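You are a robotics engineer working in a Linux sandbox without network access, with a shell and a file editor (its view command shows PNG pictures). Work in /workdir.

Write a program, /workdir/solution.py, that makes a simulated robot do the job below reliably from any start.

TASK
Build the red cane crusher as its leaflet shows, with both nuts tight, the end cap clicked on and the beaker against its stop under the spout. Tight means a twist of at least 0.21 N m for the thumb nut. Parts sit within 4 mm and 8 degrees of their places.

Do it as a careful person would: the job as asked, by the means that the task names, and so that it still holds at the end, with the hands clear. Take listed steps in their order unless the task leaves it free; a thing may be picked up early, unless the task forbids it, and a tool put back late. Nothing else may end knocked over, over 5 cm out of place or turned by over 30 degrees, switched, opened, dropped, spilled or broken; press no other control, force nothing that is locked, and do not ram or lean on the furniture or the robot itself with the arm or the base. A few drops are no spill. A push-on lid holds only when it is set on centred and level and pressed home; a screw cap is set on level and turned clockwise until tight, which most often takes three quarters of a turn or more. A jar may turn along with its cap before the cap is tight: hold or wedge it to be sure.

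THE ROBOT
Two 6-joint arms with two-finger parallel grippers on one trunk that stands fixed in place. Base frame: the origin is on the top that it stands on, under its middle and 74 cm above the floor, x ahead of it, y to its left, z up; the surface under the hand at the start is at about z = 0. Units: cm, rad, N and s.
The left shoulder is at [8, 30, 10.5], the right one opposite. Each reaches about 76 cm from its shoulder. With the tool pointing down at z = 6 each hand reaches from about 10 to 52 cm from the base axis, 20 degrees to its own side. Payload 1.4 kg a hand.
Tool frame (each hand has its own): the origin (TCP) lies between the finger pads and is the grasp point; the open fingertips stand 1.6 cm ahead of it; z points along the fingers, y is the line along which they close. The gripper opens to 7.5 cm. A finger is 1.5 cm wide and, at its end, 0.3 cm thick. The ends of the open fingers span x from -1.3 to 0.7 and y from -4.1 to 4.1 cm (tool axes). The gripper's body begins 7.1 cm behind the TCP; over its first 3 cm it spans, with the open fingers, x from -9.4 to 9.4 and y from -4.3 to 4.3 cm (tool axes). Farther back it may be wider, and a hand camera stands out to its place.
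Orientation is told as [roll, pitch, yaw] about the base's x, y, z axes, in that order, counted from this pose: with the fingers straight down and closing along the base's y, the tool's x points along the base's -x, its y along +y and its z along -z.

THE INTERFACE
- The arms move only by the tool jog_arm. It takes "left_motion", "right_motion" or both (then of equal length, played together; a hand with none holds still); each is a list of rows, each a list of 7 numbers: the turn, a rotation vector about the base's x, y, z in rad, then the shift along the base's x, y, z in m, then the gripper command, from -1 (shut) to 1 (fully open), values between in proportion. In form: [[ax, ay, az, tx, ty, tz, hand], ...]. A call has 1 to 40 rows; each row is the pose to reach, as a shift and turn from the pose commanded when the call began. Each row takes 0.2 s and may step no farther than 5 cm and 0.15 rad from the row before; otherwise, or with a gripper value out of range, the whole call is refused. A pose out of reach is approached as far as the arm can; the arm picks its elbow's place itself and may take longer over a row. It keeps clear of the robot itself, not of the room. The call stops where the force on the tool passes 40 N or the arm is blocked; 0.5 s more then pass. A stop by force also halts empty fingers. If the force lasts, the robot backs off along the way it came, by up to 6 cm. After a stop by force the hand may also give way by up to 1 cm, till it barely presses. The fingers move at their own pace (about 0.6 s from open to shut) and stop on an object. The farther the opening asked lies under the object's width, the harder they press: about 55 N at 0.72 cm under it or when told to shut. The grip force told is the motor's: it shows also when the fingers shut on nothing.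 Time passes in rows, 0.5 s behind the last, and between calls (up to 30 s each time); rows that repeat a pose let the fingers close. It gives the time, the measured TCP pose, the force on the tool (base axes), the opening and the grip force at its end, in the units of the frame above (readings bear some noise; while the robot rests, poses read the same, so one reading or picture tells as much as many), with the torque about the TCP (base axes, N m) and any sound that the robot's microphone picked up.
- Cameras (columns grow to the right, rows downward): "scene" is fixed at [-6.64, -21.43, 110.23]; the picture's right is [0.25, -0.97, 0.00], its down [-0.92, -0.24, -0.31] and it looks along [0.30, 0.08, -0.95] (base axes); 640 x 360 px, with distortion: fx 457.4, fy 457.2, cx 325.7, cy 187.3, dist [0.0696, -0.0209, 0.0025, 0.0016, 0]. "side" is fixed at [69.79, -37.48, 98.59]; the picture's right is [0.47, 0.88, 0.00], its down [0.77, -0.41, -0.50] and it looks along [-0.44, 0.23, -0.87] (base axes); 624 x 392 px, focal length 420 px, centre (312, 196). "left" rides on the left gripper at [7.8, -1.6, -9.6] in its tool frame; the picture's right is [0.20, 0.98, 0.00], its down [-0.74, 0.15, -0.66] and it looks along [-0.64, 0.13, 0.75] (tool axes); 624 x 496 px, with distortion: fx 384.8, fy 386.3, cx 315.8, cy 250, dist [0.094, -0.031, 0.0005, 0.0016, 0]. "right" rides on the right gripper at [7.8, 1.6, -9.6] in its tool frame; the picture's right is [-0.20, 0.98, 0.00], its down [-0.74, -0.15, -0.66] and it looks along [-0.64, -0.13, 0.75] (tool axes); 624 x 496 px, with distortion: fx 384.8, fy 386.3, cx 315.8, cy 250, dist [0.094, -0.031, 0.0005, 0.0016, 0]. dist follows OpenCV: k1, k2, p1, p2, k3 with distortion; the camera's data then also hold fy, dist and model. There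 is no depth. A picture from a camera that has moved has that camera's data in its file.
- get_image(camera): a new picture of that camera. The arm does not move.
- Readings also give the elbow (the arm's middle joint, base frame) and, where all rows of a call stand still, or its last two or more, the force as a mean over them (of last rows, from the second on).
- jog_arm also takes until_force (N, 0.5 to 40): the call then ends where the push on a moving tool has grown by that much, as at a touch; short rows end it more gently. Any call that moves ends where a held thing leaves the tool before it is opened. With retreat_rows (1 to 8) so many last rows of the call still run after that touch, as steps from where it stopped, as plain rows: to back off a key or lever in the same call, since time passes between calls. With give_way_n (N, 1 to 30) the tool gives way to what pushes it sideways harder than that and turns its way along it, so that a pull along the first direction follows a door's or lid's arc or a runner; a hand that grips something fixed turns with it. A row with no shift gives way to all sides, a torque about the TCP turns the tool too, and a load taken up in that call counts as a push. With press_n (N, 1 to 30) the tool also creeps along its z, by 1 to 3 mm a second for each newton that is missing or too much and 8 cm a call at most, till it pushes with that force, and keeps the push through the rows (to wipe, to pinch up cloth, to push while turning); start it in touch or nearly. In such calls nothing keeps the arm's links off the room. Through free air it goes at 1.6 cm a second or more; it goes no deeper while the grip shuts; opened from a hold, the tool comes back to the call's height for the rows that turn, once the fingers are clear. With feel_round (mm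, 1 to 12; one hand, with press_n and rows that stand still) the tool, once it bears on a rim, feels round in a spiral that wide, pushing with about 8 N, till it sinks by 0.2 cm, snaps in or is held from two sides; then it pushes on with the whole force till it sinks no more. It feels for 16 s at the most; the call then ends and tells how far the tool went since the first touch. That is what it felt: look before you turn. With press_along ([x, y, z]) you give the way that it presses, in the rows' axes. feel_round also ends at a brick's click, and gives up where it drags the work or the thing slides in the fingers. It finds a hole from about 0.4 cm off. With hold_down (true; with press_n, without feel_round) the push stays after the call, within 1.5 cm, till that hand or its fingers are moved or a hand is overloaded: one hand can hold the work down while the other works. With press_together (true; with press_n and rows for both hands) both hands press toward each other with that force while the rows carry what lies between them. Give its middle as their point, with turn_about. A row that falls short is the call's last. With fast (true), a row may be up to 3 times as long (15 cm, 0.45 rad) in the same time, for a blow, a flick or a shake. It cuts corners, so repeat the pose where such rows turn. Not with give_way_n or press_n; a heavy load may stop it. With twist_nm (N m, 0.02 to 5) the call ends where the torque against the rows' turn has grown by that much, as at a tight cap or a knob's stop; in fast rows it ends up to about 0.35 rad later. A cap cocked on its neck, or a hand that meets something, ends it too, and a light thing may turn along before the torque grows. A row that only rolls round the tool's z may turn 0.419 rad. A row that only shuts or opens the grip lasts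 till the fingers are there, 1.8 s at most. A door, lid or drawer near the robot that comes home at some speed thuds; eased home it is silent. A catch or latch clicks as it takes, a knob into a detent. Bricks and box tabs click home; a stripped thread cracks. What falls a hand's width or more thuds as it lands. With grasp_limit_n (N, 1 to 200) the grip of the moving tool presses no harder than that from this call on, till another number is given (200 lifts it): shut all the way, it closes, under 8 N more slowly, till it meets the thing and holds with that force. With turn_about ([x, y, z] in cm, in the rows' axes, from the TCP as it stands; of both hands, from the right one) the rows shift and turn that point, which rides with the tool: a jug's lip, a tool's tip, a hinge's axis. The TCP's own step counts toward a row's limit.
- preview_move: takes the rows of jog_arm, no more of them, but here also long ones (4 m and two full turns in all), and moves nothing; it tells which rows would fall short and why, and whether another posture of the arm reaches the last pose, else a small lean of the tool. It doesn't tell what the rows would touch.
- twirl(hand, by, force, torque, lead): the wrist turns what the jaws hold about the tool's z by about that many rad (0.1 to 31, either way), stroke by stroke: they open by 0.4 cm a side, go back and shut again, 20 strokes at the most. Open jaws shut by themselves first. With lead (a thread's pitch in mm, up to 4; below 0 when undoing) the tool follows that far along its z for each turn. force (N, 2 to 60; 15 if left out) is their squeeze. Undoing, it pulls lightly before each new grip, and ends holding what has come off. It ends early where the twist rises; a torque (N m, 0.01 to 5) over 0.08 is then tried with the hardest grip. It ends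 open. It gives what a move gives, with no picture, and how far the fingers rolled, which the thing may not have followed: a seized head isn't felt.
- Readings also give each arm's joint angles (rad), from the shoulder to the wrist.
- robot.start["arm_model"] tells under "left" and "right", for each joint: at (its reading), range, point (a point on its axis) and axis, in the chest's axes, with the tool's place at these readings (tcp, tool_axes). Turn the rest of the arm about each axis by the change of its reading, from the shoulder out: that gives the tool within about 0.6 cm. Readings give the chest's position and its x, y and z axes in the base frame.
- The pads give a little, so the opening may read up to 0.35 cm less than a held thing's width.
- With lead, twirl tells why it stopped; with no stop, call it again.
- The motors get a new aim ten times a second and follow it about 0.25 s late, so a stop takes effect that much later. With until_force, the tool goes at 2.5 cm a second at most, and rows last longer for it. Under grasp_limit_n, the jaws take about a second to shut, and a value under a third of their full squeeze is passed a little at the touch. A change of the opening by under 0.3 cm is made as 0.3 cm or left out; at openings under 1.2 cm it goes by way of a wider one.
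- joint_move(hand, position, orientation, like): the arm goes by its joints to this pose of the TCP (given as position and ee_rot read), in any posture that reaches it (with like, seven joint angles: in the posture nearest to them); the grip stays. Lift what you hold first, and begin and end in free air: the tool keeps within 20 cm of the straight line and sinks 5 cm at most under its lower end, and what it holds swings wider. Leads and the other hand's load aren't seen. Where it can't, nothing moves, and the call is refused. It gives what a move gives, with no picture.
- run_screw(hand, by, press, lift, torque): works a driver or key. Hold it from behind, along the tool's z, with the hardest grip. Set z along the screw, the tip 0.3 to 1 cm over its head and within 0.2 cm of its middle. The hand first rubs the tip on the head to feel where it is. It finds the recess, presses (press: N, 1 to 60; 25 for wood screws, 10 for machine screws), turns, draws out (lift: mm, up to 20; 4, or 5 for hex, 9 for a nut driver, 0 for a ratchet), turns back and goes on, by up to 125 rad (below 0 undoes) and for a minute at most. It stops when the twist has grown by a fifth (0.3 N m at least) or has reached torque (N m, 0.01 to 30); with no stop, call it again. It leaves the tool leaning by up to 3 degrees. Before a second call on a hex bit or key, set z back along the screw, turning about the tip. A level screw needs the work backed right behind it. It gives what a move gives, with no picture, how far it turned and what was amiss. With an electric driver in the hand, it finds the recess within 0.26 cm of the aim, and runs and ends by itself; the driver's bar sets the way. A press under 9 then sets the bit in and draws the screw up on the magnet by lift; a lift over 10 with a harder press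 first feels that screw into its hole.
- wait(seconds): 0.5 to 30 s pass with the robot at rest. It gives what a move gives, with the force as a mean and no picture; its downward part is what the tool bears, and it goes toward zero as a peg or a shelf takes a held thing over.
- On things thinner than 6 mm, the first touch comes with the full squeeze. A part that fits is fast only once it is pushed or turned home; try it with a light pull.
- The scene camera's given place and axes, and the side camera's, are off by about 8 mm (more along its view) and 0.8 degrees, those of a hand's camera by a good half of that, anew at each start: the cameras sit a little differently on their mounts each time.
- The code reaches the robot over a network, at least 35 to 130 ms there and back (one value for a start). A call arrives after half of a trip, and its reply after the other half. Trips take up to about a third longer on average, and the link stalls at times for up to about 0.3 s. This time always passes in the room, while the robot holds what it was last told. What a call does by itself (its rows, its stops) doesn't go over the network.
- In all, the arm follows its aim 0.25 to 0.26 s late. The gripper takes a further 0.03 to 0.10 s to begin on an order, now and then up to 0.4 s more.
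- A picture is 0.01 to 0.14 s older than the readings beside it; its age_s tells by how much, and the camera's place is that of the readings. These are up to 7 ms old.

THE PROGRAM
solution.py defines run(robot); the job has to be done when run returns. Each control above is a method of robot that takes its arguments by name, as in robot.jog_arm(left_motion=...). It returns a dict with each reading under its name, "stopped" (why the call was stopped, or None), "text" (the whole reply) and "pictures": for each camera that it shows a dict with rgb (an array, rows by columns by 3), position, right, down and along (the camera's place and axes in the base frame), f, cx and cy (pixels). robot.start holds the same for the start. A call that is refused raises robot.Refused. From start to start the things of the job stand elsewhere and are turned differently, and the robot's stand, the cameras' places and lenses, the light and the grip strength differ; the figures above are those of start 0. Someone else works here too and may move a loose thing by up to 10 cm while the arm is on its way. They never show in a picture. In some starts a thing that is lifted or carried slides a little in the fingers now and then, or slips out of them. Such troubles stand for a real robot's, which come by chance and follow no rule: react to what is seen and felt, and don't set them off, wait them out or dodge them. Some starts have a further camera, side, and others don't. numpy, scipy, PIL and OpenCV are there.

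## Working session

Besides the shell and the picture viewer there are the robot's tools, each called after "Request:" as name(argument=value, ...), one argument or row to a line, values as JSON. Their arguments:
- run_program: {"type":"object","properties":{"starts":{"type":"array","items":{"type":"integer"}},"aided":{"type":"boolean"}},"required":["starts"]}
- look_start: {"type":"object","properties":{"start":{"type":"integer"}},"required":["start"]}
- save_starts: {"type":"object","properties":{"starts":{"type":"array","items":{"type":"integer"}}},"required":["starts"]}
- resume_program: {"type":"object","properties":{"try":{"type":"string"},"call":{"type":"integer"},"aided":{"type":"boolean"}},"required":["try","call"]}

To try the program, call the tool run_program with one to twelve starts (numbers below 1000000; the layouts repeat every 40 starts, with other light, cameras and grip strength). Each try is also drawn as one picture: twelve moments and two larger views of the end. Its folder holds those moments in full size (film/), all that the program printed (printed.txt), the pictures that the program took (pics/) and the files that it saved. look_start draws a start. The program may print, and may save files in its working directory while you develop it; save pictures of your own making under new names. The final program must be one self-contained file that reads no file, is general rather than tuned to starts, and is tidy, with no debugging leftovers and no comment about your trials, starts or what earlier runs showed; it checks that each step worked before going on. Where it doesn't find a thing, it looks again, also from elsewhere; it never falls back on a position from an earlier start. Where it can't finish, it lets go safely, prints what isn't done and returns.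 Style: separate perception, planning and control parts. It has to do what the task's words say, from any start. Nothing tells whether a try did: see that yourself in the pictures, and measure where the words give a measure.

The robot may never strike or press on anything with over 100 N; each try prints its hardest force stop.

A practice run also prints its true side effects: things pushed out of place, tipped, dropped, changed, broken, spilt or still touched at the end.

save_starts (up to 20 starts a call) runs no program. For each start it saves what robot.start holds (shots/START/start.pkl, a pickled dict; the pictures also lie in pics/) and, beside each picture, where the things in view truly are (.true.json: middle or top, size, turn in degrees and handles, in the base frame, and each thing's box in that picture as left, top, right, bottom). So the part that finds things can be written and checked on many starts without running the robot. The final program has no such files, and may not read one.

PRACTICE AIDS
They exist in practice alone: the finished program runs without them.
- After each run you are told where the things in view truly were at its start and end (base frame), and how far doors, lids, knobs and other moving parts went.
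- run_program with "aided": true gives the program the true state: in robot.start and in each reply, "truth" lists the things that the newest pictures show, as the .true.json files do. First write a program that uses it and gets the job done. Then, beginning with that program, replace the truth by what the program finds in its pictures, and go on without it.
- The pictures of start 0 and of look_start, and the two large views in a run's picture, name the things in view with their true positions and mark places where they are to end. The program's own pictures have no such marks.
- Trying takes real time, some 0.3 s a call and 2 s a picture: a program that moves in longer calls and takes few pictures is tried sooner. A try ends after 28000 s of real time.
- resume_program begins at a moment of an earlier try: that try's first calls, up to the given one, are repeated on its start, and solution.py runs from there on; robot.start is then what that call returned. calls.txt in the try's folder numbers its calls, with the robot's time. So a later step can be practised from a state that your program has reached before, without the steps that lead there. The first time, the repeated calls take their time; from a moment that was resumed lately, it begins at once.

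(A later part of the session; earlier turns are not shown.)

```bash
cd /workdir && grep -n "log(\|snap(" src/*.py | cut -c1-170; python3 -c "import pyflakes" ; awk 'length>120{print FILENAME":"FNR": "length}' src/*.py; sleep 120; cat tmp/fk15a.txt
```

```text
src/a_geom.py:21:def log(*words):
src/a_geom.py:25:def snap(*words):
src/d_sight.py:105:        return cv2.GaussianBlur(cv2.transform(cv2.log(self.rgb + np.float32(22)), mix), (0, 0), 0.8)
src/d_sight.py:120:        return cv2.transform(cv2.log(cv2.GaussianBlur(self.rgb, (0, 0), 1.0) + np.float32(12)), mix)
src/f_find.py:275:    log("card", len(points), counts.max())
src/f_find.py:313:        log("stand", frame.at[:2, 3], yaw_of(frame.at) / DEG, fit, "from", at[:2, 3], yaw_of(at) / DEG)
src/f_find.py:463:        log("ok", part.kind.name, part.middle(), round(match.evidence), match.fit, round(np.arccos(0.999999 * part.frame.at[2, 2]) / DEG))
src/g_track.py:58:    log("hold", round(fit, 2), step_between(mount @ before, mount @ at) * [57, 57, 57, 1, 1, 1], len(pictures))
src/g_track.py:81:    log("measure", *[f"{p.hand[0]} %.2f/%d" % agreement([outlines[t][k] for t in crusher]) for k, p in enumerate(pictures)], *[f"held {o.picture.hand[0]
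src/g_track.py:82:    snap(sum(outlines.values(), []), (crusher + loose)[-1])
src/g_track.py:121:    log("VERIFY", part.kind.name, fit, weight, at[:3, 3] - part.seat.place, at[:2, 2] / DEG, yaw_of(at) / DEG)
src/g_track.py:139:    log("BASE", [each[1] for each in found], step_between(scene.base.frame.at, frame.at) * [57, 57, 57, 1, 1, 1])
src/h_plan.py:165:        log("plan", self.kind.name, round(take[best], 1), round(onward[best], 1))
src/h_plan.py:333:            log("meeting", len(poses), efforts[k], poses[k][:3, 3], poses[k][:3, 2])
src/h_plan.py:352:    log("side view", np.max(merits) * 18, int(np.argmax(merits)))
src/i_drive.py:118:        if norm(miss[3:]) > 0.45: log("miss", hand, miss * [57, 57, 57, 1, 1, 1], self.readings[f"{hand}_ft_force"])
src/j_hands.py:105:        log("closed", part.kind.name, round(self.drive.opening(hand) - grip.width, 2), self.drive.readings[f"{hand}_grip_force"])
src/j_scout.py:98:        log("inspect", spot, len(pictures), len(views), match.part and match.part.kind.name, match.evidence, match.fit)
src/k_work.py:10:        log("sighted", part.kind.name, moved, fit)
src/k_work.py:28:        log("at grasp", step_between(drive.tool(hand), grasp)[3:])
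src/k_work.py:98:        log("put", step_between(tool, drive.tool(hand))[3:])
src/k_work.py:186:        log("off", at[:3, 3], "tilt", at[:2, 2] / DEG, "yaw", yaw_of(at) / DEG)
src/k_work.py:191:        log("to go", (places - carry(move, places)) @ self.out)
src/k_work.py:205:            log("slide", aim, *self.offset(), self.drive.readings[self.hand + "_ft_force"])
src/k_work.py:238:            log("peck", gate, *self.offset(), drive.readings[hand + "_ft_force"], drive.opening(hand))
src/k_work.py:258:            log("  in fitting:", trouble)
src/k_work.py:276:            log("press", force, *self.offset(), drive.readings[hand + "_ft_force"], drive.sounds)
src/k_work.py:299:        log("stroke", self.hand, 7.5 * (len(self.tools) - 1), np.arccos(-self.tools[0][2, 2]) / DEG, plans[self.hand][0])
src/k_work.py:309:        log("nut", shift, self.nut.frame.at[2, 3] - PLATE_TOP)
src/k_work.py:371:            log("twist", twist, wanted)
src/l_build.py:28:                log("TROUBLE", trouble)
src/l_build.py:56:                log("LEG", SEATS.index(seat), leg.part.kind.name, leg.hand, leg.part.middle(), np.arctan2(-leg.hold[2, 0], -leg.hold[2, 2]) / DEG, leg.g
src/l_build.py:70:                log("PASS", self.leg.then.hand, self.leg.then.grip.point, np.arctan2(-self.leg.then.hold[2, 0], -self.leg.then.hold[2, 2]) / DEG)
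src/l_build.py:128:                log("TURN", turn / DEG, leg.hand, leg.grip.point)
src/c_shape.py:99: 123
src/c_shape.py:190: 123
src/d_sight.py:195: 121
src/f_find.py:79: 123
src/f_find.py:310: 122
src/f_find.py:337: 126
src/f_find.py:377: 121
src/f_find.py:408: 128
src/f_find.py:413: 122
src/f_find.py:435: 123
src/f_find.py:463: 138
src/g_track.py:81: 313
src/g_track.py:118: 121
src/h_path.py:53: 122
src/h_plan.py:243: 134
src/j_hands.py:105: 129
src/j_scout.py:16: 124
src/j_scout.py:55: 123
src/j_scout.py:82: 121
src/j_scout.py:94: 122
src/j_scout.py:113: 125
src/k_work.py:184: 121
src/k_work.py:214: 121
src/k_work.py:299: 121
src/l_build.py:56: 206
src/l_build.py:70: 145Traceback (most recent call last):
  File "<string>", line 1, in <module>
    import pyflakes
ModuleNotFoundError: No module named 'pyflakes'
```

```bash
cd /workdir && cat src/d_sight.py | sed -n 1,294p
```

```text
# ======================================================================================================================
# Perception: matching shapes with pictures
# ======================================================================================================================

BORDER = 50


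def doubt(turn, shift):
    """A covariance of a pose from the spreads of its turn and of its shift."""
    return np.diag(np.r_[np.ones(3) * turn, np.ones(3) * shift] ** 2)


@dataclass(eq=False)
class Frame:
    """An uncertain pose, told in its parent's frame."""
    at: np.ndarray
    cov: np.ndarray
    parent: object = None

    def world(self):
        return self.parent.world() @ self.at if self.parent else self.at

    def chain(self):
        return [self] + (self.parent.chain() if self.parent else [])


def sample(image, pixels):
    flat = pixels.reshape(len(pixels), -1, 2).astype(np.float32)
    values = cv2.remap(image, flat, None, cv2.INTER_LINEAR, borderMode=cv2.BORDER_REPLICATE)
    return values.reshape(pixels.shape[:-1] + image.shape[2:])


class Picture:
    """A picture with its lens, its camera's frame and the balls of the robot that may hide things in it."""

    def __init__(self, shot, hand, read, frame, robot_balls):
        self.rgb, self.hand, self.read, self.frame = shot["rgb"], hand, read, frame
        self.place_robot(robot_balls)
        self.focal = np.array([shot["f"], shot.get("fy", shot["f"])])
        self.centre = np.array([shot["cx"], shot["cy"]])
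        self.dist = np.array(shot.get("dist", np.zeros(5)), float)
        self.size = np.array(self.rgb.shape[1::-1])

    def place_robot(self, balls):
        """Keeps the balls of the robot's pieces, each as middles and radii, in the camera's frame."""
        middles, radii = (np.concatenate(column) for column in zip(*balls))
        self.robot_balls = carry(inverse(self.frame.world()), middles), radii

    def eye(self):
        return self.frame.world()[:3, 3]

    def project(self, points):
        """Pixels and depths of points."""
        local = carry(inverse(self.frame.world()), np.reshape(points, (-1, 3))).reshape(np.shape(points))
        x, y = np.moveaxis(np.clip(local[..., :2] / np.maximum(local[..., 2:], 0.5), -1.4, 1.4), -1, 0)
        k1, k2, p1, p2, k3 = self.dist
        r2 = x * x + y * y
        gain = 1 + r2 * (k1 + r2 * (k2 + r2 * k3))
        bent = np.stack([x * gain + 2 * p1 * x * y + p2 * (r2 + 2 * x * x),
                         y * gain + 2 * p2 * x * y + p1 * (r2 + 2 * y * y)], -1)
        return bent * self.focal + self.centre, local[..., 2]

    def slopes(self, pixels):
        """x / z and y / z in the camera's frame for pixels."""
        lens = np.array([[self.focal[0], 0, self.centre[0]], [0, self.focal[1], self.centre[1]], [0, 0, 1]])
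        return cv2.undistortPoints(np.array(pixels, float).reshape(-1, 1, 2), lens, self.dist)[:, 0]

    def on_level(self, pixels, z):
        """Where the rays of pixels meet the level z."""
        rays = np.c_[self.slopes(pixels), np.ones(len(pixels))] @ self.frame.world()[:3, :3].T
        return self.eye() + rays * ((z - self.eye()[2]) / np.minimum(rays[:, 2:], -1e-3))

    def faces(self, point, size=0.0):
        """Whether a ball may lie in the picture."""
        pixel, depth = self.project(point)
        return 3 < depth < 75 and np.all(np.abs(pixel - self.size / 2) < self.size / 2 + size * self.focal / depth)

    def shows(self, points, border=4, pad=0.18):
        """Which points lie in the picture and not behind the robot."""
        pixels, depth = self.project(points)
        seen = (depth > 3) & np.all((pixels > border) & (pixels < self.size - 1 - border), -1)
        if seen.any():
            balls, radii = self.robot_balls[0], self.robot_balls[1] + pad
            rays = carry(inverse(self.frame.world()), points[seen])
            near = in_the_way(balls, radii, rays) & (norm(balls) > radii + 2.3)
            along = unit(rays) @ balls[near].T
            seen[seen] = ~np.any((dot(balls[near], balls[near]) - along ** 2 < radii[near] ** 2) & (along > 0)
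                                 & (along < norm(rays, True)), 1)
        return seen

    def clear_of_robot(self, pad=5):
        """A mask of the pixels that do not show the robot."""
        mask = np.full(self.rgb.shape[:2], 255, np.uint8)
        middles, radii = self.robot_balls
        (pixels, depths), ranges = self.project(carry(self.frame.world(), middles)), norm(middles)
        for k in np.flatnonzero((depths > 0.55 * ranges) & (ranges > radii + 2.5)):
            size = self.focal[0] * radii[k] * ranges[k] / depths[k] ** 2
            cv2.circle(mask, pixels[k].astype(int), int(size + pad), 0, -1)
        return mask

    @functools.lru_cache(10)
    def tones(self):
        """Log brightness and two log colour ratios, smoothed."""
        mix = np.array([[0.3, 0.5, 0.2], [1.3, -1.3, 0.0], [0.45, 0.45, -0.9]], np.float32)
        return cv2.GaussianBlur(cv2.transform(cv2.log(self.rgb + np.float32(22)), mix), (0, 0), 0.8)

    @functools.lru_cache(10)
    def ridges(self):
        """Each pixel's edge as a vector at twice its angle, of a length that levels off at one; with a border."""
        gx, gy = (cv2.Scharr(self.tones(), cv2.CV_32F, d, 1 - d, scale=1 / 32) for d in (1, 0))
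        xx, yy, xy = (cv2.GaussianBlur(cv2.transform(a * b, np.ones((1, 3))), (0, 0), 0.7)
                      for a, b in ((gx, gx), (gy, gy), (gx, gy)))
        floor = max(0.022 ** 2, 3 * float(np.percentile((xx + yy)[::4, ::4], 30)))
        scale = floor + 0.6 * (xx + yy) + 0.6 * cv2.GaussianBlur(xx + yy, (0, 0), 2.5)
        return cv2.copyMakeBorder(cv2.merge([(xx - yy) / scale, 2 * xy / scale]), *[BORDER] * 4, cv2.BORDER_CONSTANT)

    def hues(self):
        """Warmth, reddishness and log brightness."""
        mix = np.array([[1, 0, -1], [1, -2, 1], [0.3, 0.5, 0.2]], np.float32)
        return cv2.transform(cv2.log(cv2.GaussianBlur(self.rgb, (0, 0), 1.0) + np.float32(12)), mix)


def in_the_way(middles, radii, rays):
    """Which balls may meet any of the rays; all are told from the eye."""
    sight = rays.mean(0)
    share = np.clip(middles @ sight / (sight @ sight), 0, 1)
    return norm(middles - share[:, None] * sight) < radii + norm(rays - sight).max()


def unhidden(points, eye, solids):
    """Which points no solid hides from the eye."""
    seen, rays = np.ones(len(points), bool), points - eye
    if len(points) and len(solids):
        middles, halves = np.array([s.at[:3, 3] for s in solids]), np.array([s.half for s in solids])
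        for solid in itertools.compress(solids, in_the_way(middles - eye, norm(halves), rays)):
            enter, leave = solid.span(eye, rays)
            seen &= ~((enter < leave - 1e-6) & (enter < 1) & (leave > 0))
    return seen


class Outline:
    """The edges of a shape that a picture should show."""

    def __init__(self, picture, shape, frame, screens=()):
        self.picture, self.frame = picture, frame
        at = frame.world()
        eye = carry(inverse(at), picture.eye())
        rows = shape.edges(eye)
        stride = max(1, int(2.5 * norm(eye - shape.middle) / picture.focal[0] / shape.pitch))
        rows = rows[::stride]
        rows = rows[unhidden(rows[:, :3] + 0.025 * rows[:, 6:9], eye, shape.fine)]
        whole = len(rows)
        points = carry(at, rows[:, :3] + 0.025 * rows[:, 6:9])
        seen = picture.shows(points)
        seen[seen] = unhidden(points[seen], picture.eye(), screens)
        self.rows, self.share = rows[seen], seen.sum() / max(whole, 1)
        self.rows[:, 9] *= stride

    def take_in(self, others):
        """Adds the edges of outlines whose frames ride on this one's."""
        self.rows = np.concatenate([self.rows] + [Shape.placed(other.rows, other.frame.at) for other in others])
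        return self

    def lay(self):
        """Points, pixels, normals in the picture and weights of the edge samples, as the frames stand now."""
        at = self.frame.world()
        points = carry(at, self.rows[:, :3])
        pixels, _ = self.picture.project(points)
        along = (self.picture.project(points + 0.01 * self.rows[:, 3:6] @ at[:3, :3].T)[0] - pixels) / 0.01
        weights = np.minimum(1.0, norm(along) * self.rows[:, 9] / 4)
        return points, pixels, unit(along)[:, ::-1] * [1, -1], weights

    def scores(self, reach=0, step=1):
        """The summed edge response for each shift in the picture, on a square of `reach` steps, and the weight."""
        _, pixels, normals, weights = self.lay()
        if not len(pixels):
            return np.zeros((2 * reach + 1,) * 2, np.float32), 0.0
        twice = (np.c_[normals[:, 0] ** 2 - normals[:, 1] ** 2, 2 * normals.prod(1)] * weights[:, None])
        if not reach:
            return np.sum(sample(self.picture.ridges(), pixels[None] + BORDER)[0] * twice, keepdims=True), weights.sum()
        span = 2 * reach * step + 1
        windows = np.lib.stride_tricks.sliding_window_view(self.picture.ridges(), (span, span), (0, 1))
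        columns, rows = np.round(np.clip(pixels, 0, self.picture.size - 1)).astype(int).T + BORDER - reach * step
        found = windows[..., ::step, ::step][rows, columns]
        return np.einsum("nkab,nk->ab", found, twice.astype(np.float32)), weights.sum()

    def misses(self, reach):
        """Points, normals and weights of the samples, with how many pixels off the nearest good edge lies. Beyond a
        reach of 3 pixels the outline is matched as a whole."""
        points, pixels, normals, weights = self.lay()
        if reach > 3:
            shifts = lattice(*[np.arange(-reach, reach + 1)] * 2)[:, ::-1]
            scores, weight = self.scores(reach)
            merit = cv2.GaussianBlur(scores, (0, 0), 0.7).ravel() * (1 - 0.15 * dot(shifts, shifts) / reach ** 2)
            return points, normals, weights * np.clip(merit.max() / (weight + 2), 0, 1), normals @ shifts[merit.argmax()]
        steps = np.arange(-reach - 1.0, reach + 1.25, 0.5)
        line = pixels[:, None] + steps[:, None] * normals[:, None]
        aside = 1.2 * normals[:, None, ::-1] * [1, -1]
        tones = sum(sample(self.picture.tones(), line + k * aside) for k in (-1, 0, 1)) / 3
        slope, steps = norm(tones[:, 2:] - tones[:, :-2]), steps[1:-1]
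        peak = (slope[:, 1:-1] >= slope[:, :-2]) & (slope[:, 1:-1] > slope[:, 2:])
        merit = peak * np.sqrt(slope[:, 1:-1]) * np.exp(-0.8 * (steps[1:-1] / reach) ** 2)
        row, k = np.arange(len(points)), merit.argmax(1) + 1
        before, top, after = (slope[row, k + d] for d in (-1, 0, 1))
        miss = steps[k] + 0.25 * (after - before) / np.maximum(2 * top - before - after, 1e-6)
        return points, normals, weights * peak.any(1) * top ** 2 / (top ** 2 + 0.025 ** 2), np.clip(miss, -9, 9)

    def pulls(self, points, normals):
        """For each frame on which the samples depend, how its step moves them along their normals (pixels)."""
        camera = self.picture.frame.world()
        local = carry(inverse(camera), points)
        rate = np.c_[normals, -dot(normals, local[:, :2]) / local[:, 2]] * self.picture.focal[0] / local[:, 2:]
        rate = rate @ camera[:3, :3].T
        mine, cameras = self.frame.chain(), self.picture.frame.chain()
        for frame in mine + cameras:
            sign = (frame in mine) - (frame in cameras)
            if sign:
                axes = frame.parent.world()[:3, :3] if frame.parent else np.eye(3)
                yield frame, sign * np.c_[np.cross(points - frame.world()[:3, 3], rate) @ axes, rate @ axes]


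def agreement(outlines):
    """How well outlines lie on edges, from about 0 to 1, and how much edge there is to tell by."""
    total, weight = np.sum([(0.0, 0.0)] + [(s[0, 0], w) for s, w in (o.scores() for o in outlines)], 0)
    return total / (weight + 2), weight


def edge_terms(outlines, frames, reach):
    """For all edge samples: how each step of the frames moves them, their weights and their misses."""
    terms = []
    for outline in outlines:
        points, normals, weights, misses = outline.misses(reach)
        rates = np.zeros((len(points), len(frames), 6), np.float32)
        for frame, pull in outline.pulls(points, normals):
            if frame in frames:
                rates[:, frames.index(frame)] = pull
        terms.append((rates.reshape(len(points), -1), weights / (1 + weights.sum() / 150), misses))
    return (np.concatenate(column) for column in zip(*terms))


def settle(outlines, priors=None, reaches=(3, 2.5, 2, 1.6, 1.6), keep=True):
    """Moves the frames so that the outlines lie on edges. With `keep`, what was learnt goes into their covariances."""
    outlines = [o for o in outlines if len(o.rows) > 3]
    frames = list(dict.fromkeys(f for o in outlines for f in o.frame.chain() + o.picture.frame.chain()))
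    frames = [f for f in frames if f.cov is not None]
    if not frames:
        return
    priors = {f: (priors or {}).get(f, f.at) for f in frames}
    stiffness = block_diag(*[np.linalg.inv(f.cov) for f in frames])
    for reach in reaches:
        rates, weights, misses = edge_terms(outlines, frames, reach)
        back = stiffness @ np.concatenate([step_between(f.at, priors[f]) for f in frames])
        step = np.zeros(len(back))
        for width in (0.6, 0.4, 0.3):
            trusted = rates.T * (weights / (1 + ((misses - rates @ step) / (width * reach)) ** 2) ** 1.5)
            knowledge = stiffness + trusted @ rates
            step = np.linalg.solve(knowledge, back + trusted @ misses)
        for frame, move in zip(frames, step.reshape(-1, 6)):
            frame.at = nudged(frame.at, move)
    if keep:
        cov = np.linalg.inv(knowledge).reshape(len(frames), 6, len(frames), 6)
        for k, frame in enumerate(frames):
            frame.cov = cov[k, :, k]


def seek(shape, at, pictures, shifts, screens=(), bonus=None):
    """The shift of a pose at which a shape's edges best meet the pictures': (evidence, shifted pose). `bonus` gives
    further scores for the shifts in a picture."""
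    middle, frame, total = carry(at, shape.middle), Frame(at, None), np.zeros(len(shifts))
    for picture in pictures:
        pixels = picture.project(np.r_[[middle], middle + shifts])[0]
        offsets = pixels[1:] - pixels[0]
        step = 1 if np.abs(offsets).max() < 14 else 2
        reach = int(min(np.abs(offsets).max() + 2, BORDER) / step)
        scores, weight = Outline(picture, shape, frame, screens).scores(reach, step)
        scores = (cv2.dilate(scores, None) + scores) / 2 + (bonus(at, picture, reach, step) if bonus else 0)
        total += sample(scores, (offsets / step + reach)[None])[0] - 0.2 * weight
    return total.max(), shifted(at, shifts[total.argmax()])


def refine(shape, at, pictures, screens, cov, reaches=(3, 2.5, 2)):
    """A shape's frame settled on pictures, with the weight of its edges and their agreement. The cameras give way as
    far as they are in doubt, and are put back."""
    frame = Frame(at, cov)
    priors = {each: each.at for each in [frame] + [picture.frame for picture in pictures]}
    for part in (reaches[:2], reaches[2:]):
        outlines = [Outline(picture, shape, frame, screens) for picture in pictures]
        settle(outlines, priors, part, keep=False)
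    fit, weight = agreement(outlines)
    for picture in pictures:
        picture.frame.at = priors[picture.frame]
    return weight, fit, frame
```

```bash
cd /workdir && sleep 100; cat tmp/fk15a.txt; ls tmp/G*.pkl | wc -l
```

```text
31
```

```bash
cd /workdir && sed -n 325,476p src/f_find.py; sleep 60; cat tmp/fk15a.txt; ps aux | grep fake | head
```

```text
def guesses(scene, kind, spot, upright):
    """Poses in which a kind may lie at a spot, each with the shifts over which to seek it."""
    below = spot[2] + 0.3 if kind.shape.size < 3 else 2.5
    for tilt in kind.rests:
        flat = tilt % 180 == 0
        if upright == (flat and kind.fold != 1):
            axes = rot_about(X, tilt * DEG)
            extent = norm(((kind.corners - kind.shape.middle) @ axes.T)[:, :2]).max()
            span = 1.0 if extent < 1.8 else 1.6 if extent < 3.9 else 4.5
            steps = np.arange(-span, span + 0.01, 0.1 if span < 1.5 else 0.16)
            rises = (-0.4, -0.2, 0, 0.2, 0.4) if extent < 3.9 else (0,)
            shifts = lattice(steps, steps, [0] if upright else np.add.outer(scene.levels(spot, extent, below), rises).ravel())
            if upright:
                shifts[:, 2] = scene.ground(spot + shifts, below)
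            level = shifts[:, 2].mean()
            count = 1 if upright else int(9 * extent ** 0.85 * (1 if flat else min(1, abs(tilt) / 60)))
            for angle, own in lattice(np.arange(count) * 2 * np.pi / count, np.arange(3 if kind.fold > 1 else 1)):
                turned = rot_about(Z, angle) @ axes @ rot_about(Z, own * 10 * DEG)
                yield tilt, kind.resting(turned, spot, level), shifts - level * Z


def polish(shape, at, pictures, screens, bonus):
    """A better pose near a rough one, sought by turning the shape about one axis after the other."""
    shifts, step = lattice(*[np.arange(-0.6, 0.61, 0.1)] * 3), min(0.7 / shape.size, 0.2)
    for axis, turns in ((Z, (-1, 0, 1)), (None, (-2, -1, 0, 1, 2)), (Z, (-0.5, 0, 0.5))):
        axis = unit(np.cross(Z, at[:3, 2] + 0.01 * X)) if axis is None else axis
        turned = [turn_about(carry(at, shape.middle), rot(axis * turn * step)) @ at for turn in turns]
        at = max((seek(shape, each, pictures, shifts, screens, bonus) for each in turned), key=lambda f: f[0])[1]
    return at


@dataclass(order=True)
class Match:
    """A part that may lie somewhere: the evidence for it, and how well it agrees with the pictures."""
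    evidence: float = -np.inf
    fit: float = 0.0
    part: Part = field(default=None, compare=False)


def judge(scene, kind, at, views, screens, cov):
    """A kind's match with views, settled from a rough pose."""
    weight, fit, frame = refine(kind.shape, at, views, screens, cov, (3, 3, 2.5, 2))
    tinted = sum(cover(kind, scene.wood, frame.at, picture, 1).max() for picture in views)
    return Match((fit - 0.4) * weight + 0.7 * tinted, fit + 0.7 * tinted / (weight + 20), Part(kind, frame))


def identify(scene, pictures, spot, kinds, upright):
    """The best match of the kinds, upright or else, with what lies at a spot."""
    screens = [solid for solid in scene.screens() if solid.distance(spot) < 22]
    views = best_views(pictures, spot, 2.0, 5, screens)
    bonuses = {kind: functools.partial(cover, kind, scene.wood) for kind in kinds}
    tried = [(*seek(kind.shape, at, views[:3 if kind.shape.size < 3 else 2], shifts, screens, bonuses[kind]), kind, tilt)
             for kind in kinds if len(views) > 1 for tilt, at, shifts in guesses(scene, kind, spot, upright)]
    cov = doubt(3 * DEG, [0.4, 0.4, 0.1]) if upright else doubt(6 * DEG, 0.4)
    chosen, best = [], Match()
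    for _, at, kind, tilt in sorted(tried, key=lambda entry: -entry[0]):
        if len(chosen) < (3 if upright else 7) and chosen.count((kind, tilt)) < (2 if upright else 3):
            chosen.append((kind, tilt))
            if not upright:
                at = polish(kind.shape, at, views[:3], screens, bonuses[kind])
            best = max(best, judge(scene, kind, at, views, screens, cov))
    if not upright and best.part and best.part.kind in ROLLS:
        either_way = best.part.frame.at @ turn_about(4.45 * Z, rot_about(X, np.array([0, np.pi])))
        best = max(judge(scene, kind, at, views, screens, cov) for kind in kinds if kind in ROLLS for at in either_way)
    return best


def sign_maps(scene, pictures, chart, on_crusher):
    """Maps of the signs of parts, each as (sign, levels, values on them, least value of a peak, distance of peaks).
    Beside the tints, the signs are the ribs of a lying roll and the plumb sides of a thin sleeve or a thick roll."""
    plain = [0.9, 2.3, 3.3, 4.2] + [8.8, 17.9] * on_crusher
    levels, asides = np.array([(z, 0) for z in plain] + [(3, 0.94), (5.5, 0.94), (8, 0.94), (9.3, 0.59), (10.7, 0.59),
                                                         (3.7, 2.1), (6.3, 2.1)]).T
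    tints, seen = overview(pictures, scene.wood, chart, levels, scene.screens(scene.parts), asides)
    tints = {tint: values * ramp(seen, 0, 0.8) for tint, values in tints.items()}

    def blurred(values, blur):
        return cv2.GaussianBlur(values, (0, 0), blur / chart.pitch)

    def opened(values, radius):
        return cv2.morphologyEx(values, cv2.MORPH_OPEN, disc(radius / chart.pitch))

    searches = [("brass", [0, 1], 0.1, 0.5), ("black", [0, 1], 0.15, 0.7), ("red", [1], 0.25, 2.0), ("grey", [1, 2], 0.18, 0.9)]
    searches += [(tint, [k], 0.25, 0.5) for tint in ("brass", "black") for k in (4, 5)] * on_crusher
    for tint, picked, least, blur in searches:
        maps = [blurred(values, blur) for values in tints[tint][picked]]
        yield tint, levels[picked], [each - 0.9 * opened(each, min(5 * blur, 7.0)) for each in maps], least, 3 * blur
    yield "ribbed", [2.5] * 2, [blurred(opened(blurred(each, 0.5), 1.2), 0.7) for each in tints["ribbed"][2:4]], 0.15, 3.0
    sleeve, shaft, body = (blurred(each.mean(0), 0.18) for each in np.split(tints["plumb"][-7:], (3, 5)))
    yield "thin", [5.5], [sleeve], 0.42, 2.0
    yield "thick", [5.5], [np.sqrt(shaft * body)], 0.38, 3.0


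def by_a_foot(point):
    """Whether a point lies where the bolts of an arm's foot may pass for parts."""
    return min(solid.distance(point * [1, 1, 0]) for solid in FOOT_PLATES) < 2


def spots_in(scene, pictures, xs, ys, on_crusher=False):
    """Places that show a sign of a part, the clearest first, as (sign, point)."""
    chart, spots = Chart(xs, ys, 0.33), []
    for sign, levels, maps, least, apart in sign_maps(scene, pictures, chart, on_crusher):
        for place, value in chart.peaks(np.max(maps, 0), least, apart):
            point = np.r_[place, levels[np.argmax([chart.read(values, place) for values in maps])]]
            if scene.is_open(point, sign != "grey") and point[2] - scene.ground(point, point[2]) < 6.1:
                if sign == "red":
                    zone = [(middle - 8, middle + 8) for middle in place]
                    point[:2] = find_rectangle(chart, maps[0], (10, 3), np.arange(0, 180, 10) * DEG, *zone)[1][:2, 3]
                by_foot = sign != "brass" and by_a_foot(point)
                spots.append((value * {"brass": 2.0, "ribbed": 0.8}.get(sign, 1.0) * (0.3 if by_foot else 1), sign, point))
    return [spot[1:] for spot in sorted(spots, key=lambda spot: -spot[0])]


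def kinds_at(scene, sign, spot):
    """The missing kinds that may lie at a spot which no known part takes up."""
    if any(solid.distance(spot) < 0.9 for part in scene.parts for solid in part.solids()):
        return []
    return [kind for kind in scene.missing() if sign in kind.signs]


def has_room(scene, part):
    """Whether such a part is missing, and nothing known stands where it does."""
    inside = carry(part.frame.at, part.kind.balls[:, :3])
    x, y, z = carry(inverse(scene.stands[0][1].at) @ part.frame.at, part.kind.corners).T
    return (part.kind in scene.missing() and inside[:, 2].min() > 0 and scene.is_open(part.middle(), True)
            and not np.any((x > z * np.tan(CARD_LEAN) + 0.3) & (np.abs(y) < 21))
            and all(solid.distance(inside).min() > -0.1 for solid in scene.walls() + scene.floors(2.5))
            and all(solid.distance(part.middle()) > 0.5 and np.all(solid.distance(inside) > 0.5 * part.kind.balls[:, 3])
                    for other in scene.parts for solid in other.solids()))


def accept(scene, match, fit, evidence):
    """Adds a match's part to the scene if it is good enough and has room there."""
    part = match.part
    if match.fit > fit and match.evidence > evidence and has_room(scene, part):
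        part.frame = Frame(grounded(scene, part.kind, part.frame.at), doubt(3 * DEG, 0.2))
        scene.parts.append(part)
        log("ok", part.kind.name, part.middle(), round(match.evidence), match.fit, round(np.arccos(0.999999 * part.frame.at[2, 2]) / DEG))
        return True
    return False


def find_plain_parts(scene, pictures, xs, ys, on_crusher=False):
    """Adds the missing parts that pictures of a zone show beyond doubt. Returns the spots at which others may lie."""
    spots = spots_in(scene, pictures, xs, ys, on_crusher)
    for sign, spot in spots[:80]:
        kinds = kinds_at(scene, sign, spot)
        if kinds and sign != "ribbed":
            match = identify(scene, pictures, spot, kinds, sign != "red")
            accept(scene, match, 0.62 if sign in ("thin", "thick") else 0.72, 70)
    return spots
agent    10529  0.0  0.0   3464  2412 ?        S    14:03   0:00 xargs -P2 -n1 python3 dev/fake.py
agent    10631  0.0  0.0   4320  2648 ?        S    14:08   0:00 grep fake
```

```bash
cd /workdir && sleep 45; cat tmp/fk15a.txt; cat dev/fake.py | head -60; ls tmp/fk* 
```

```text
0 legs 23 sim 783 cpu 81 carry 1225 high 544
1 legs 19 sim 686 cpu 61 carry 1245 high 959 FAIL 17:no crank is to be found
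2 legs 21 sim 762 cpu 63 carry 1150 high 612
3 legs 19 sim 699 cpu 73 carry 1125 high 618 FAIL 13:no thumb nut is to be found
4 legs 22 sim 752 cpu 75 carry 1271 high 580
5 legs 20 sim 693 cpu 47 carry 1193 high 908 FAIL 17:no crank is to be found
6 legs 23 sim 842 cpu 87 carry 1240 high 592
7 legs 20 sim 745 cpu 64 carry 1106 high 555
8 legs 20 sim 679 cpu 57 carry 1228 high 891 FAIL 17:no crank is to be found
9 legs 21 sim 801 cpu 70 carry 1208 high 558
"""offline planner harness: perfect robot, perfect perception"""
exec(open('/workdir/dev/lib.py').read())
import traceback
LOGS=[]
def log(*a): LOGS.append(' '.join(str(np.round(x,2) if isinstance(x,(np.ndarray,float)) else x) for x in a))
LENS=dict(rgb=np.zeros((496,624,3),np.uint8),f=384.8,fy=386.3,cx=315.8,cy=250,dist=[.094,-.031,0,0,0])
class FakeDriver(Driver):
    def __init__(s,robot):
        s.arms={h:Arm(h) for h in HANDS};s.lenses={h:LENS for h in HANDS};s.wish={h:PARK.copy() for h in HANDS};s.asked=dict.fromkeys(HANDS,7.5);s.load=dict.fromkeys(HANDS,0.);s.push={h:np.zeros(3) for h in HANDS};s.sounds=[];s.rows=0;s.calls=0;s.pics=0;s.width={};s.was=False;s.carried=np.zeros(2)
        s.readings={f'{h}_{k}':v for h in HANDS for k,v in dict(grip_force=50,ft_force=np.zeros(3),moment=np.zeros(3)).items()}
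    def joints(s,h): return s.wish[h]
    def read(s,h): return s.arms[h].read_joints(s.wish[h])
    def opening(s,h): return max(s.asked[h],s.width.get(h,0))
    def picture(s,h): s.pics+=1;return Picture(LENS,h,s.read(h),Frame(s.tool(h)@s.arms[h].mount(),None),[s.balls(e) for e in HANDS])
    def play(s,h,postures,openings=None,**k):
        if np.isnan(np.array(postures)).any(): raise Trouble('nan')
        if s.load[h]:
            P=s.arms[h].tool(np.r_[[s.wish[h]],postures])[:,:3,3]
            if not s.was: s.z0=P[0,2]
            L=norm(np.diff(P,axis=0));s.carried+=[L.sum(),L[P[1:,2]-s.z0>9].sum()]
        s.was=any(s.load.values())
        s.wish[h]=np.array(postures[-1]);s.rows+=len(postures);s.calls+=1
        if openings is not None:
            s.asked[h]=float(np.ravel(openings)[-1])
            if s.asked[h]>s.width.get(h,0): s.width.pop(h,None)
        if s.push[h].any(): s.sounds.append('snap')
Driver=FakeDriver
def find_in_hand(part,pictures,mount,screens=()): part.frame.parent=pictures[0].frame;return 1.
def find_crusher(scene,pictures,held=None): return {t:(1.,100) for t in [scene.base,held]+scene.parts}
def find_in_seat(scene,part,pictures): return part.frame.at
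class Fake(Builder):
    def survey(s): pass
    def sighted(s,*a): return 1.
    def pinch(s,h,part,grip): s.drive.width[h]=grip.width-.1;return Builder.pinch(s,h,part,grip)
    def forget(s,part): pass
    def retrieve(s,k): pass
    def check_base(s): pass
Screwing.sight=lambda s:0.
def _t(s): s.arrive();s.nut.frame.at=pose((*s.nut.seat.place[:2],PLATE_TOP))
Screwing.tighten=_t
def scene_file(s):
    f=sorted(glob.glob(f'/workdir/runs/0[2-9][0-9]_start{s}/scene.pkl'))
    return f[-1] if f and (not '/023_' in f[-1] or not os.path.exists(f'/workdir/tmp/scene{s}.pkl')) else f'/workdir/tmp/scene{s}.pkl'
def fake(s):
    d=pickle.load(open(f'/workdir/tmp/G{s}.pkl','rb'));W=Fake(None);W.scene=unpack_scene(d);W.unseen=[];W.floor=0.
    for h in HANDS: W.arms[h].values=d['values'][h].copy()
    return W
def force(W,seat):
    W.held.clear();W.drive.width.clear();W.drive.asked=dict.fromkeys(HANDS,7.5);W.drive.wish={h:PARK.copy() for h in HANDS}
    if not W.scene.fitted(seat):
        L=W.scene.loose(seat.kind)
        if sum(p.kind is seat.kind for p in W.scene.parts)<COUNTS[seat.kind]: L=[Part(seat.kind,None)];W.scene.parts+=L
        L[0].frame=Frame(W.scene.base.frame.at,None);L[0].sit(seat,W.scene.base)
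if os.environ.get('NOLOW'): Space.low_way=lambda *a:None
def trial(s):
    W=fake(s);t=time.time();out=[];LOGS.clear()
    for k,seat in enumerate(SEATS):
        n=len(LOGS)
        try: W.persist(seat,4)
        except Trouble as e: out.append(f'FAIL {k}:{e}');force(W,seat)
tmp/fk.out
tmp/fk1.txt
tmp/fk15a.txt
tmp/fk2.txt
```

```bash
cd /workdir && ls -l tmp/fk.out tmp/fk1.txt tmp/fk2.txt; head -12 tmp/fk2.txt | cut -c1-150; (./fk.sh $(ls tmp/G*.pkl | tr -dc '0-9\n' | sort -n | tail -21) > tmp/fk15b.txt 2>&1 &) ; cat src/g_track.py
```

```text
-rw-r--r-- 1 agent agent 1854 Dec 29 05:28 tmp/fk.out
-rw-r--r-- 1 agent agent 3359 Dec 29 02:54 tmp/fk1.txt
-rw-r--r-- 1 agent agent 2156 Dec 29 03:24 tmp/fk2.txt
0 legs 22 sim 767 cpu 88 0:['no free way for the right arm']
1 legs 19 sim 651 cpu 52 FAIL 17:no crank is to be found
2 legs 22 sim 797 cpu 53 7:['the right hand cannot bring the part there as it holds it', 'the right hand cannot bring the part there as it holds it']
3 legs 19 sim 708 cpu 54 FAIL 13:no thumb nut is to be found
4 legs 21 sim 737 cpu 52
5 legs 20 sim 706 cpu 50 FAIL 17:no crank is to be found
6 legs 23 sim 789 cpu 70
7 legs 21 sim 756 cpu 59 10:['the left hand cannot bring the part there as it holds it', 'the left hand cannot bring the part there as it holds it']
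8 legs 19 sim 679 cpu 58 FAIL 17:no crank is to be found
9 legs 21 sim 744 cpu 73
10 legs 20 sim 678 cpu 48 FAIL 17:no crank is to be found
11 legs 20 sim 710 cpu 50 10:['no free way for the right arm'] FAIL 11:no bush is to be found 19:['the left hand cannot bring the part there as it hol
# ======================================================================================================================
# Perception: following the work
# ======================================================================================================================

def find_nearby(part, picture, screens, span, lying):
    """How well a picture shows a part, lying or in the air, within a span of its place, and its frame there."""
    shape, at, picture.frame.cov = part.kind.shape, part.frame.world(), None
    flat = lying and abs(at[2, 2]) > 0.997
    cov = doubt(np.array([1, 1, 5] if flat else [4, 4, 5]) * DEG, (0.4, 0.4, 0.15 if lying else 0.4))
    plane = np.eye(3) if lying else picture.frame.at[:3, :3]

    def settled(start, within):
        steps = np.arange(-within, within + 0.01, 0.06)
        start = seek(shape, start, [picture], lattice(steps, steps, [0]) @ plane.T, screens)[1]
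        return refine(shape, start, [picture], screens, cov, (3, 3, 3, 2.5, 2, 1.6))[1:]

    best = settled(at, span)
    if best[0] < 0.6 and part.kind is GEAR:
        best = max([best] + [settled(at @ spin(turn * DEG), span) for turn in (-10, 10)], key=lambda found: found[0])
    if best[0] < (0.45 if lying else 0.7) and shape.size > 4:
        for shift in lattice(*[(-0.55, 0, 0.55)] * 3) * span * [1, 1, 0.4 if lying else 1]:
            fit, frame = settled(shifted(at, shift), 0.18)
            best = (fit, frame) if fit > best[0] + 0.05 else best
    return best


def find_in_hand(part, pictures, mount, screens=()):
    """Fits a held part's pose to pictures, the first of which is its own hand's; it may have slid and swung between the
    pads. Tells how well it then agrees with them."""
    shape, before, pads = part.kind.shape, part.frame.at, inverse(mount)
    part.frame.parent, camera = pictures[0].frame, pictures[0].frame.at
    kept = [picture.frame.cov for picture in pictures]
    for picture in pictures:
        picture.frame.cov = None

    def settled(start, reaches):
        part.frame.at = start
        for some in (reaches, (2.5, 2, 1.6)):
            outlines = [Outline(picture, shape, part.frame, screens) for picture in pictures]
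            settle(outlines, {part.frame: start}, some, keep=False)
        return agreement(outlines)[0], part.frame.at

    fit, at = settled(before, (2.5,))
    if fit < 0.75:
        fit, at = max((fit + 0.05, at), settled(before, (6, 3, 3)), key=lambda found: found[0])
    if fit < 0.6:
        steps = np.arange(-1.0, 1.01, 0.1)
        shifts = lattice(steps, [0], steps) @ (camera @ pads)[:3, :3].T
        swings = turn_about(carry(pads, 0.7 * Z), rot_about(pads[:3, 1], np.arange(-45, 46, 3) * DEG))
        found = [seek(shape, camera @ swing @ before, pictures, shifts, screens) for swing in swings]
        for _, start in sorted(found, key=lambda each: -each[0])[:4]:
            other_fit, other = settled(inverse(camera) @ start, (3, 3))
            if other_fit > max(fit + 0.1, 0.5):
                fit, at = other_fit, other
    part.frame.at = at
    for picture, cov in zip(pictures, kept):
        picture.frame.cov = cov
    log("hold", round(fit, 2), step_between(mount @ before, mount @ at) * [57, 57, 57, 1, 1, 1], len(pictures))
    return fit


def find_crusher(scene, pictures, held=None):
    """Settles the cameras, the crusher with its parts and a held part on pictures. Tells for each part how well it
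    agrees with them, and how much of its edges they show; for the base, it tells that of the whole crusher."""
    scene.base.frame.cov = doubt(np.array([0.02, 0.02, 0.3]) * DEG, (0.1, 0.1, 0.01))
    crusher, loose = [scene.base] + [part for part in scene.parts if part.seat], [held] if held else []
    priors = {each.frame: each.frame.at for each in pictures + crusher + loose}
    for picture in pictures:
        picture.frame.cov = doubt(0.5 * DEG, 0.2)

    def outlines_of(thing):
        screens = scene.screens([thing]) + [s for part in loose if part is not thing for s in part.screens()]
        return [Outline(picture, thing.kind.shape, thing.frame, screens) for picture in pictures]

    whole = [base.take_in(parts) for base, *parts in zip(*map(outlines_of, crusher))]
    settle(whole + sum(map(outlines_of, loose), []), priors, (14, 5), keep=False)
    outlines = {thing: outlines_of(thing) for thing in crusher + loose}
    settle(sum(outlines.values(), []), priors, (5, 3, 3, 2.5, 2, 1.6), keep=False)
    found = {thing: agreement(each) for thing, each in outlines.items()}
    found[scene.base] = agreement(sum((outlines[thing] for thing in crusher), []))
    log("measure", *[f"{p.hand[0]} %.2f/%d" % agreement([outlines[t][k] for t in crusher]) for k, p in enumerate(pictures)], *[f"held {o.picture.hand[0]} %.2f/%d" % agreement([o]) for t in loose for o in outlines[t]], "bias", *[step_between(priors[p.frame], p.frame.at) * [57, 57, 57, 1, 1, 1] for p in pictures])
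    snap(sum(outlines.values(), []), (crusher + loose)[-1])
    return found


def find_turn(scene, part, pictures):
    """Finds how far a seated part is turned about its axis."""
    screens = scene.screens([part])

    def evidence(turn):
        frame = Frame(part.seat.at(turn), None, scene.base.frame)
        found = [Outline(picture, part.kind.shape, frame, screens).scores(3) for picture in pictures]
        return sum(scores.max() - 0.25 * weight for scores, weight in found)

    turns = yaw_of(part.frame.at) + np.arange(0, 360 / part.kind.fold, 1.5) * DEG
    part.frame.at = part.seat.at(max(turns, key=evidence))


def find_in_seat(scene, part, pictures):
    """The pose, in the base's frame, in which pictures show a part in or before its seat; None if they do not."""
    shape, base, screens = part.kind.shape, scene.base.frame, scene.screens([part])
    turned = [other for other, (fit, weight) in find_crusher(scene, pictures).items()
              if fit < {CRANK: 0.7, GEAR: 0.6}.get(other.kind, -np.inf) and weight > 30]
    for other in turned:
        find_turn(scene, other, pictures)
    if turned:
        find_crusher(scene, pictures)
    for picture in pictures:
        picture.frame.cov = doubt(0.05 * DEG, 0.02)
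    shifts = np.outer(np.arange(-0.3, 1.8, 0.05), base.at[:3, :3] @ part.seat.out)

    def settled(start):
        start = seek(shape, start, pictures, shifts, screens)[1]
        return refine(shape, start, pictures, screens, doubt(3 * DEG, 0.2), (3, 3, 2.5, 2))

    found = [settled(part.frame.world())]
    if found[0][1] < 0.6 and part.kind is PLATE:
        found += [settled(base.at @ pose(part.seat.place, rot_about(Y, tilt))) for tilt in np.arange(-9, 9.1, 1.5) * DEG]
    weight, fit, frame = max(found, key=lambda each: each[1])
    at = inverse(base.at) @ frame.at
    log("VERIFY", part.kind.name, fit, weight, at[:3, 3] - part.seat.place, at[:2, 2] / DEG, yaw_of(at) / DEG)
    return at if fit > 0.42 and weight > 20 else None


def sits_well(seat, at):
    """Whether a part in a pose, told in the base's frame, sits in a seat."""
    along, across = seat.offset(at)
    return along < 0.33 and across < 0.33 and at[2, 2] > np.cos(6.5 * DEG)


def find_base_again(scene, pictures):
    """Finds the base, if it was moved, in pictures from high up."""
    starts, level = [scene.base.frame.at], doubt([1e-4, 1e-4, 0.1], [2, 2, 0.01])
    with contextlib.suppress(Trouble):
        starts.append(find_base(pictures))
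    found = [refine(BASE.shape, start, pictures, (), level, (20, 20, 10, 5, 3, 3, 3, 2.5, 2))
             for start in starts]
    _, fit, frame = max(found, key=lambda each: each[1])
    log("BASE", [each[1] for each in found], step_between(scene.base.frame.at, frame.at) * [57, 57, 57, 1, 1, 1])
    if fit > 0.35:
        scene.base.frame.at = frame.at
```

```bash
cd /workdir && cat > dev/final.py <<'E'
"""builds the final file: the sources without the log and snap statements; reports unused names and long lines"""
import ast,glob,re,sys,collections
src=''.join(open(f).read() for f in sorted(glob.glob('/workdir/src/*.py')))
lines=src.split('\n');drop=set()
def is_log(n): return isinstance(n,ast.Expr) and isinstance(n.value,ast.Call) and getattr(n.value.func,'id','') in('log','snap')
for n in ast.walk(ast.parse(src)):
    if is_log(n): drop|=set(range(n.lineno,n.end_lineno+1))
    if isinstance(n,ast.FunctionDef) and n.name in('log','snap'): drop|=set(range(n.lineno,n.end_lineno+3))
out='\n'.join(l for k,l in enumerate(lines,1) if k not in drop).rstrip('\n')+'\n'
tree=ast.parse(out)
used=collections.Counter([n.id for n in ast.walk(tree) if isinstance(n,ast.Name) and isinstance(n.ctx,ast.Load)]+[n.attr for n in ast.walk(tree) if isinstance(n,ast.Attribute) and isinstance(n.ctx,ast.Load)])
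for n in ast.walk(tree):
    if isinstance(n,(ast.FunctionDef,ast.ClassDef)) and not used[n.name] and not n.name.startswith('__') and n.name!='run': print('unused def',n.name)
    if isinstance(n,(ast.Import,ast.ImportFrom)): [print('unused import',a.name) for a in n.names if not used[a.asname or a.name]]
    if isinstance(n,ast.Attribute) and isinstance(n.ctx,ast.Store) and not used[n.attr]: print('unused attr',n.attr)
    if isinstance(n,ast.FunctionDef):
        load={x.id for x in ast.walk(n) if isinstance(x,ast.Name) and isinstance(x.ctx,ast.Load)}
        for x in ast.walk(n):
            v=x.id if isinstance(x,ast.Name) and isinstance(x.ctx,ast.Store) else x.arg if isinstance(x,ast.arg) else None
            if v and v not in load and v not in('_','self'): print('unused local',n.name,v)
for n in tree.body+[m for c in tree.body if isinstance(c,ast.ClassDef) for m in c.body]:
    if isinstance(n,(ast.Assign,ast.AnnAssign)):
        for t in (n.targets if isinstance(n,ast.Assign) else [n.target]):
            [print('unused global',x.id) for x in ast.walk(t) if isinstance(x,ast.Name) and not used[x.id]]
for k,l in enumerate(out.split('\n'),1):
    if len(l)>120: print('long',k,len(l),l)
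    if l!=l.rstrip(): print('trailing',k)
if re.search(r'\n{4,}',out): print('blank runs',[out[:m.start()].count('\n') for m in re.finditer(r'\n{4,}',out)])
open(sys.argv[1] if len(sys.argv)>1 else '/workdir/tmp/final.py','w').write(out);print(out.count('\n'),'lines')
E
python3 dev/final.py
```

```text
unused import ConvexHull
unused def on_level
unused local _shorten rng
unused local measure at
unused attr support
long 464 123     """A kind of part, with its z along its axis. `signs` tell how it looks, its tints first, `rests` the tilts about its x
long 555 123     pieces = [(slope, (-13, 0), (-1, 9)), (slope, (-6.9, 0), (9, 15)), (slope, (-2, 0), (15, 20)), (lean, (0, 5), (3, 19))]
long 841 121             return points, normals, weights * np.clip(merit.max() / (weight + 2), 0, 1), normals @ shifts[merit.argmax()]
long 1166 123     (own, area), (near, rim) = ([cv2.matchTemplate(layer, zone, cv2.TM_CCORR) / 255 for layer in (np.max(tints, 0), clear)]
long 1396 122                 starts = [at @ pose((back + (SHEET_DEPTH if turn else 0), along, 0)) @ spin(turn) for along in (0, -4, 4)]
long 1422 126             shifts = lattice(steps, steps, [0] if upright else np.add.outer(scene.levels(spot, extent, below), rises).ravel())
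long 1462 121     tried = [(*seek(kind.shape, at, views[:3 if kind.shape.size < 3 else 2], shifts, screens, bonuses[kind]), kind, tilt)
long 1493 128     searches = [("brass", [0, 1], 0.1, 0.5), ("black", [0, 1], 0.15, 0.7), ("red", [1], 0.25, 2.0), ("grey", [1, 2], 0.18, 0.9)]
long 1498 122     yield "ribbed", [2.5] * 2, [blurred(opened(blurred(each, 0.5), 1.2), 0.7) for each in tints["ribbed"][2:4]], 0.15, 3.0
long 1520 123                 spots.append((value * {"brass": 2.0, "ribbed": 0.8}.get(sign, 1.0) * (0.3 if by_foot else 1), sign, point))
long 1675 121         found += [settled(base.at @ pose(part.seat.place, rot_about(Y, tilt))) for tilt in np.arange(-9, 9.1, 1.5) * DEG]
long 1751 122         for mine, (others, sizes), pad in ((large[large <= wrist[-1]], (points[:, upper], radii[upper]), 1.4 + shy[BODY]),
long 2164 134     for part in sorted(scene.loose(seat.kind), key=lambda each: norm(each.middle() - scene.base.middle()) - 99 * each.frame.at[2, 2]):
long 2587 124                  for q in plan_views(space, lens, points, count, distances, self.rng, self.scene.screens(), earlier, tries)]
long 2626 123                                   (leaflet, 4, (26, 55), ()), (cells((5, 57), side), count, (26, 48), pictures), tries=500)
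long 2653 121                     and picture.shows(points, 15).mean() > 0.8 and unhidden(points, picture.eye(), screens).mean() > 0.6]
long 2665 122         views += [picture for picture in best_views(pictures, spot, 2.0, 3, self.scene.screens()) if picture not in views]
long 2683 125                     if not (accept(scene, match, 0.86, 130 if large else 60) or accept(scene, match, 0.7, 145 + 30 * large)):
long 2918 121             goal = shifted(goal, (carry(self.scene.fitted(seat.shaft).frame.world(), top * Z) - goal[:3, 3]) * [1, 1, 0])
long 2945 121         return distances[np.argmax(space.clearance(postures, 0.2) + 0.05 * distances * (self.arm.room(postures) > 0.02))]
3268 lines
```

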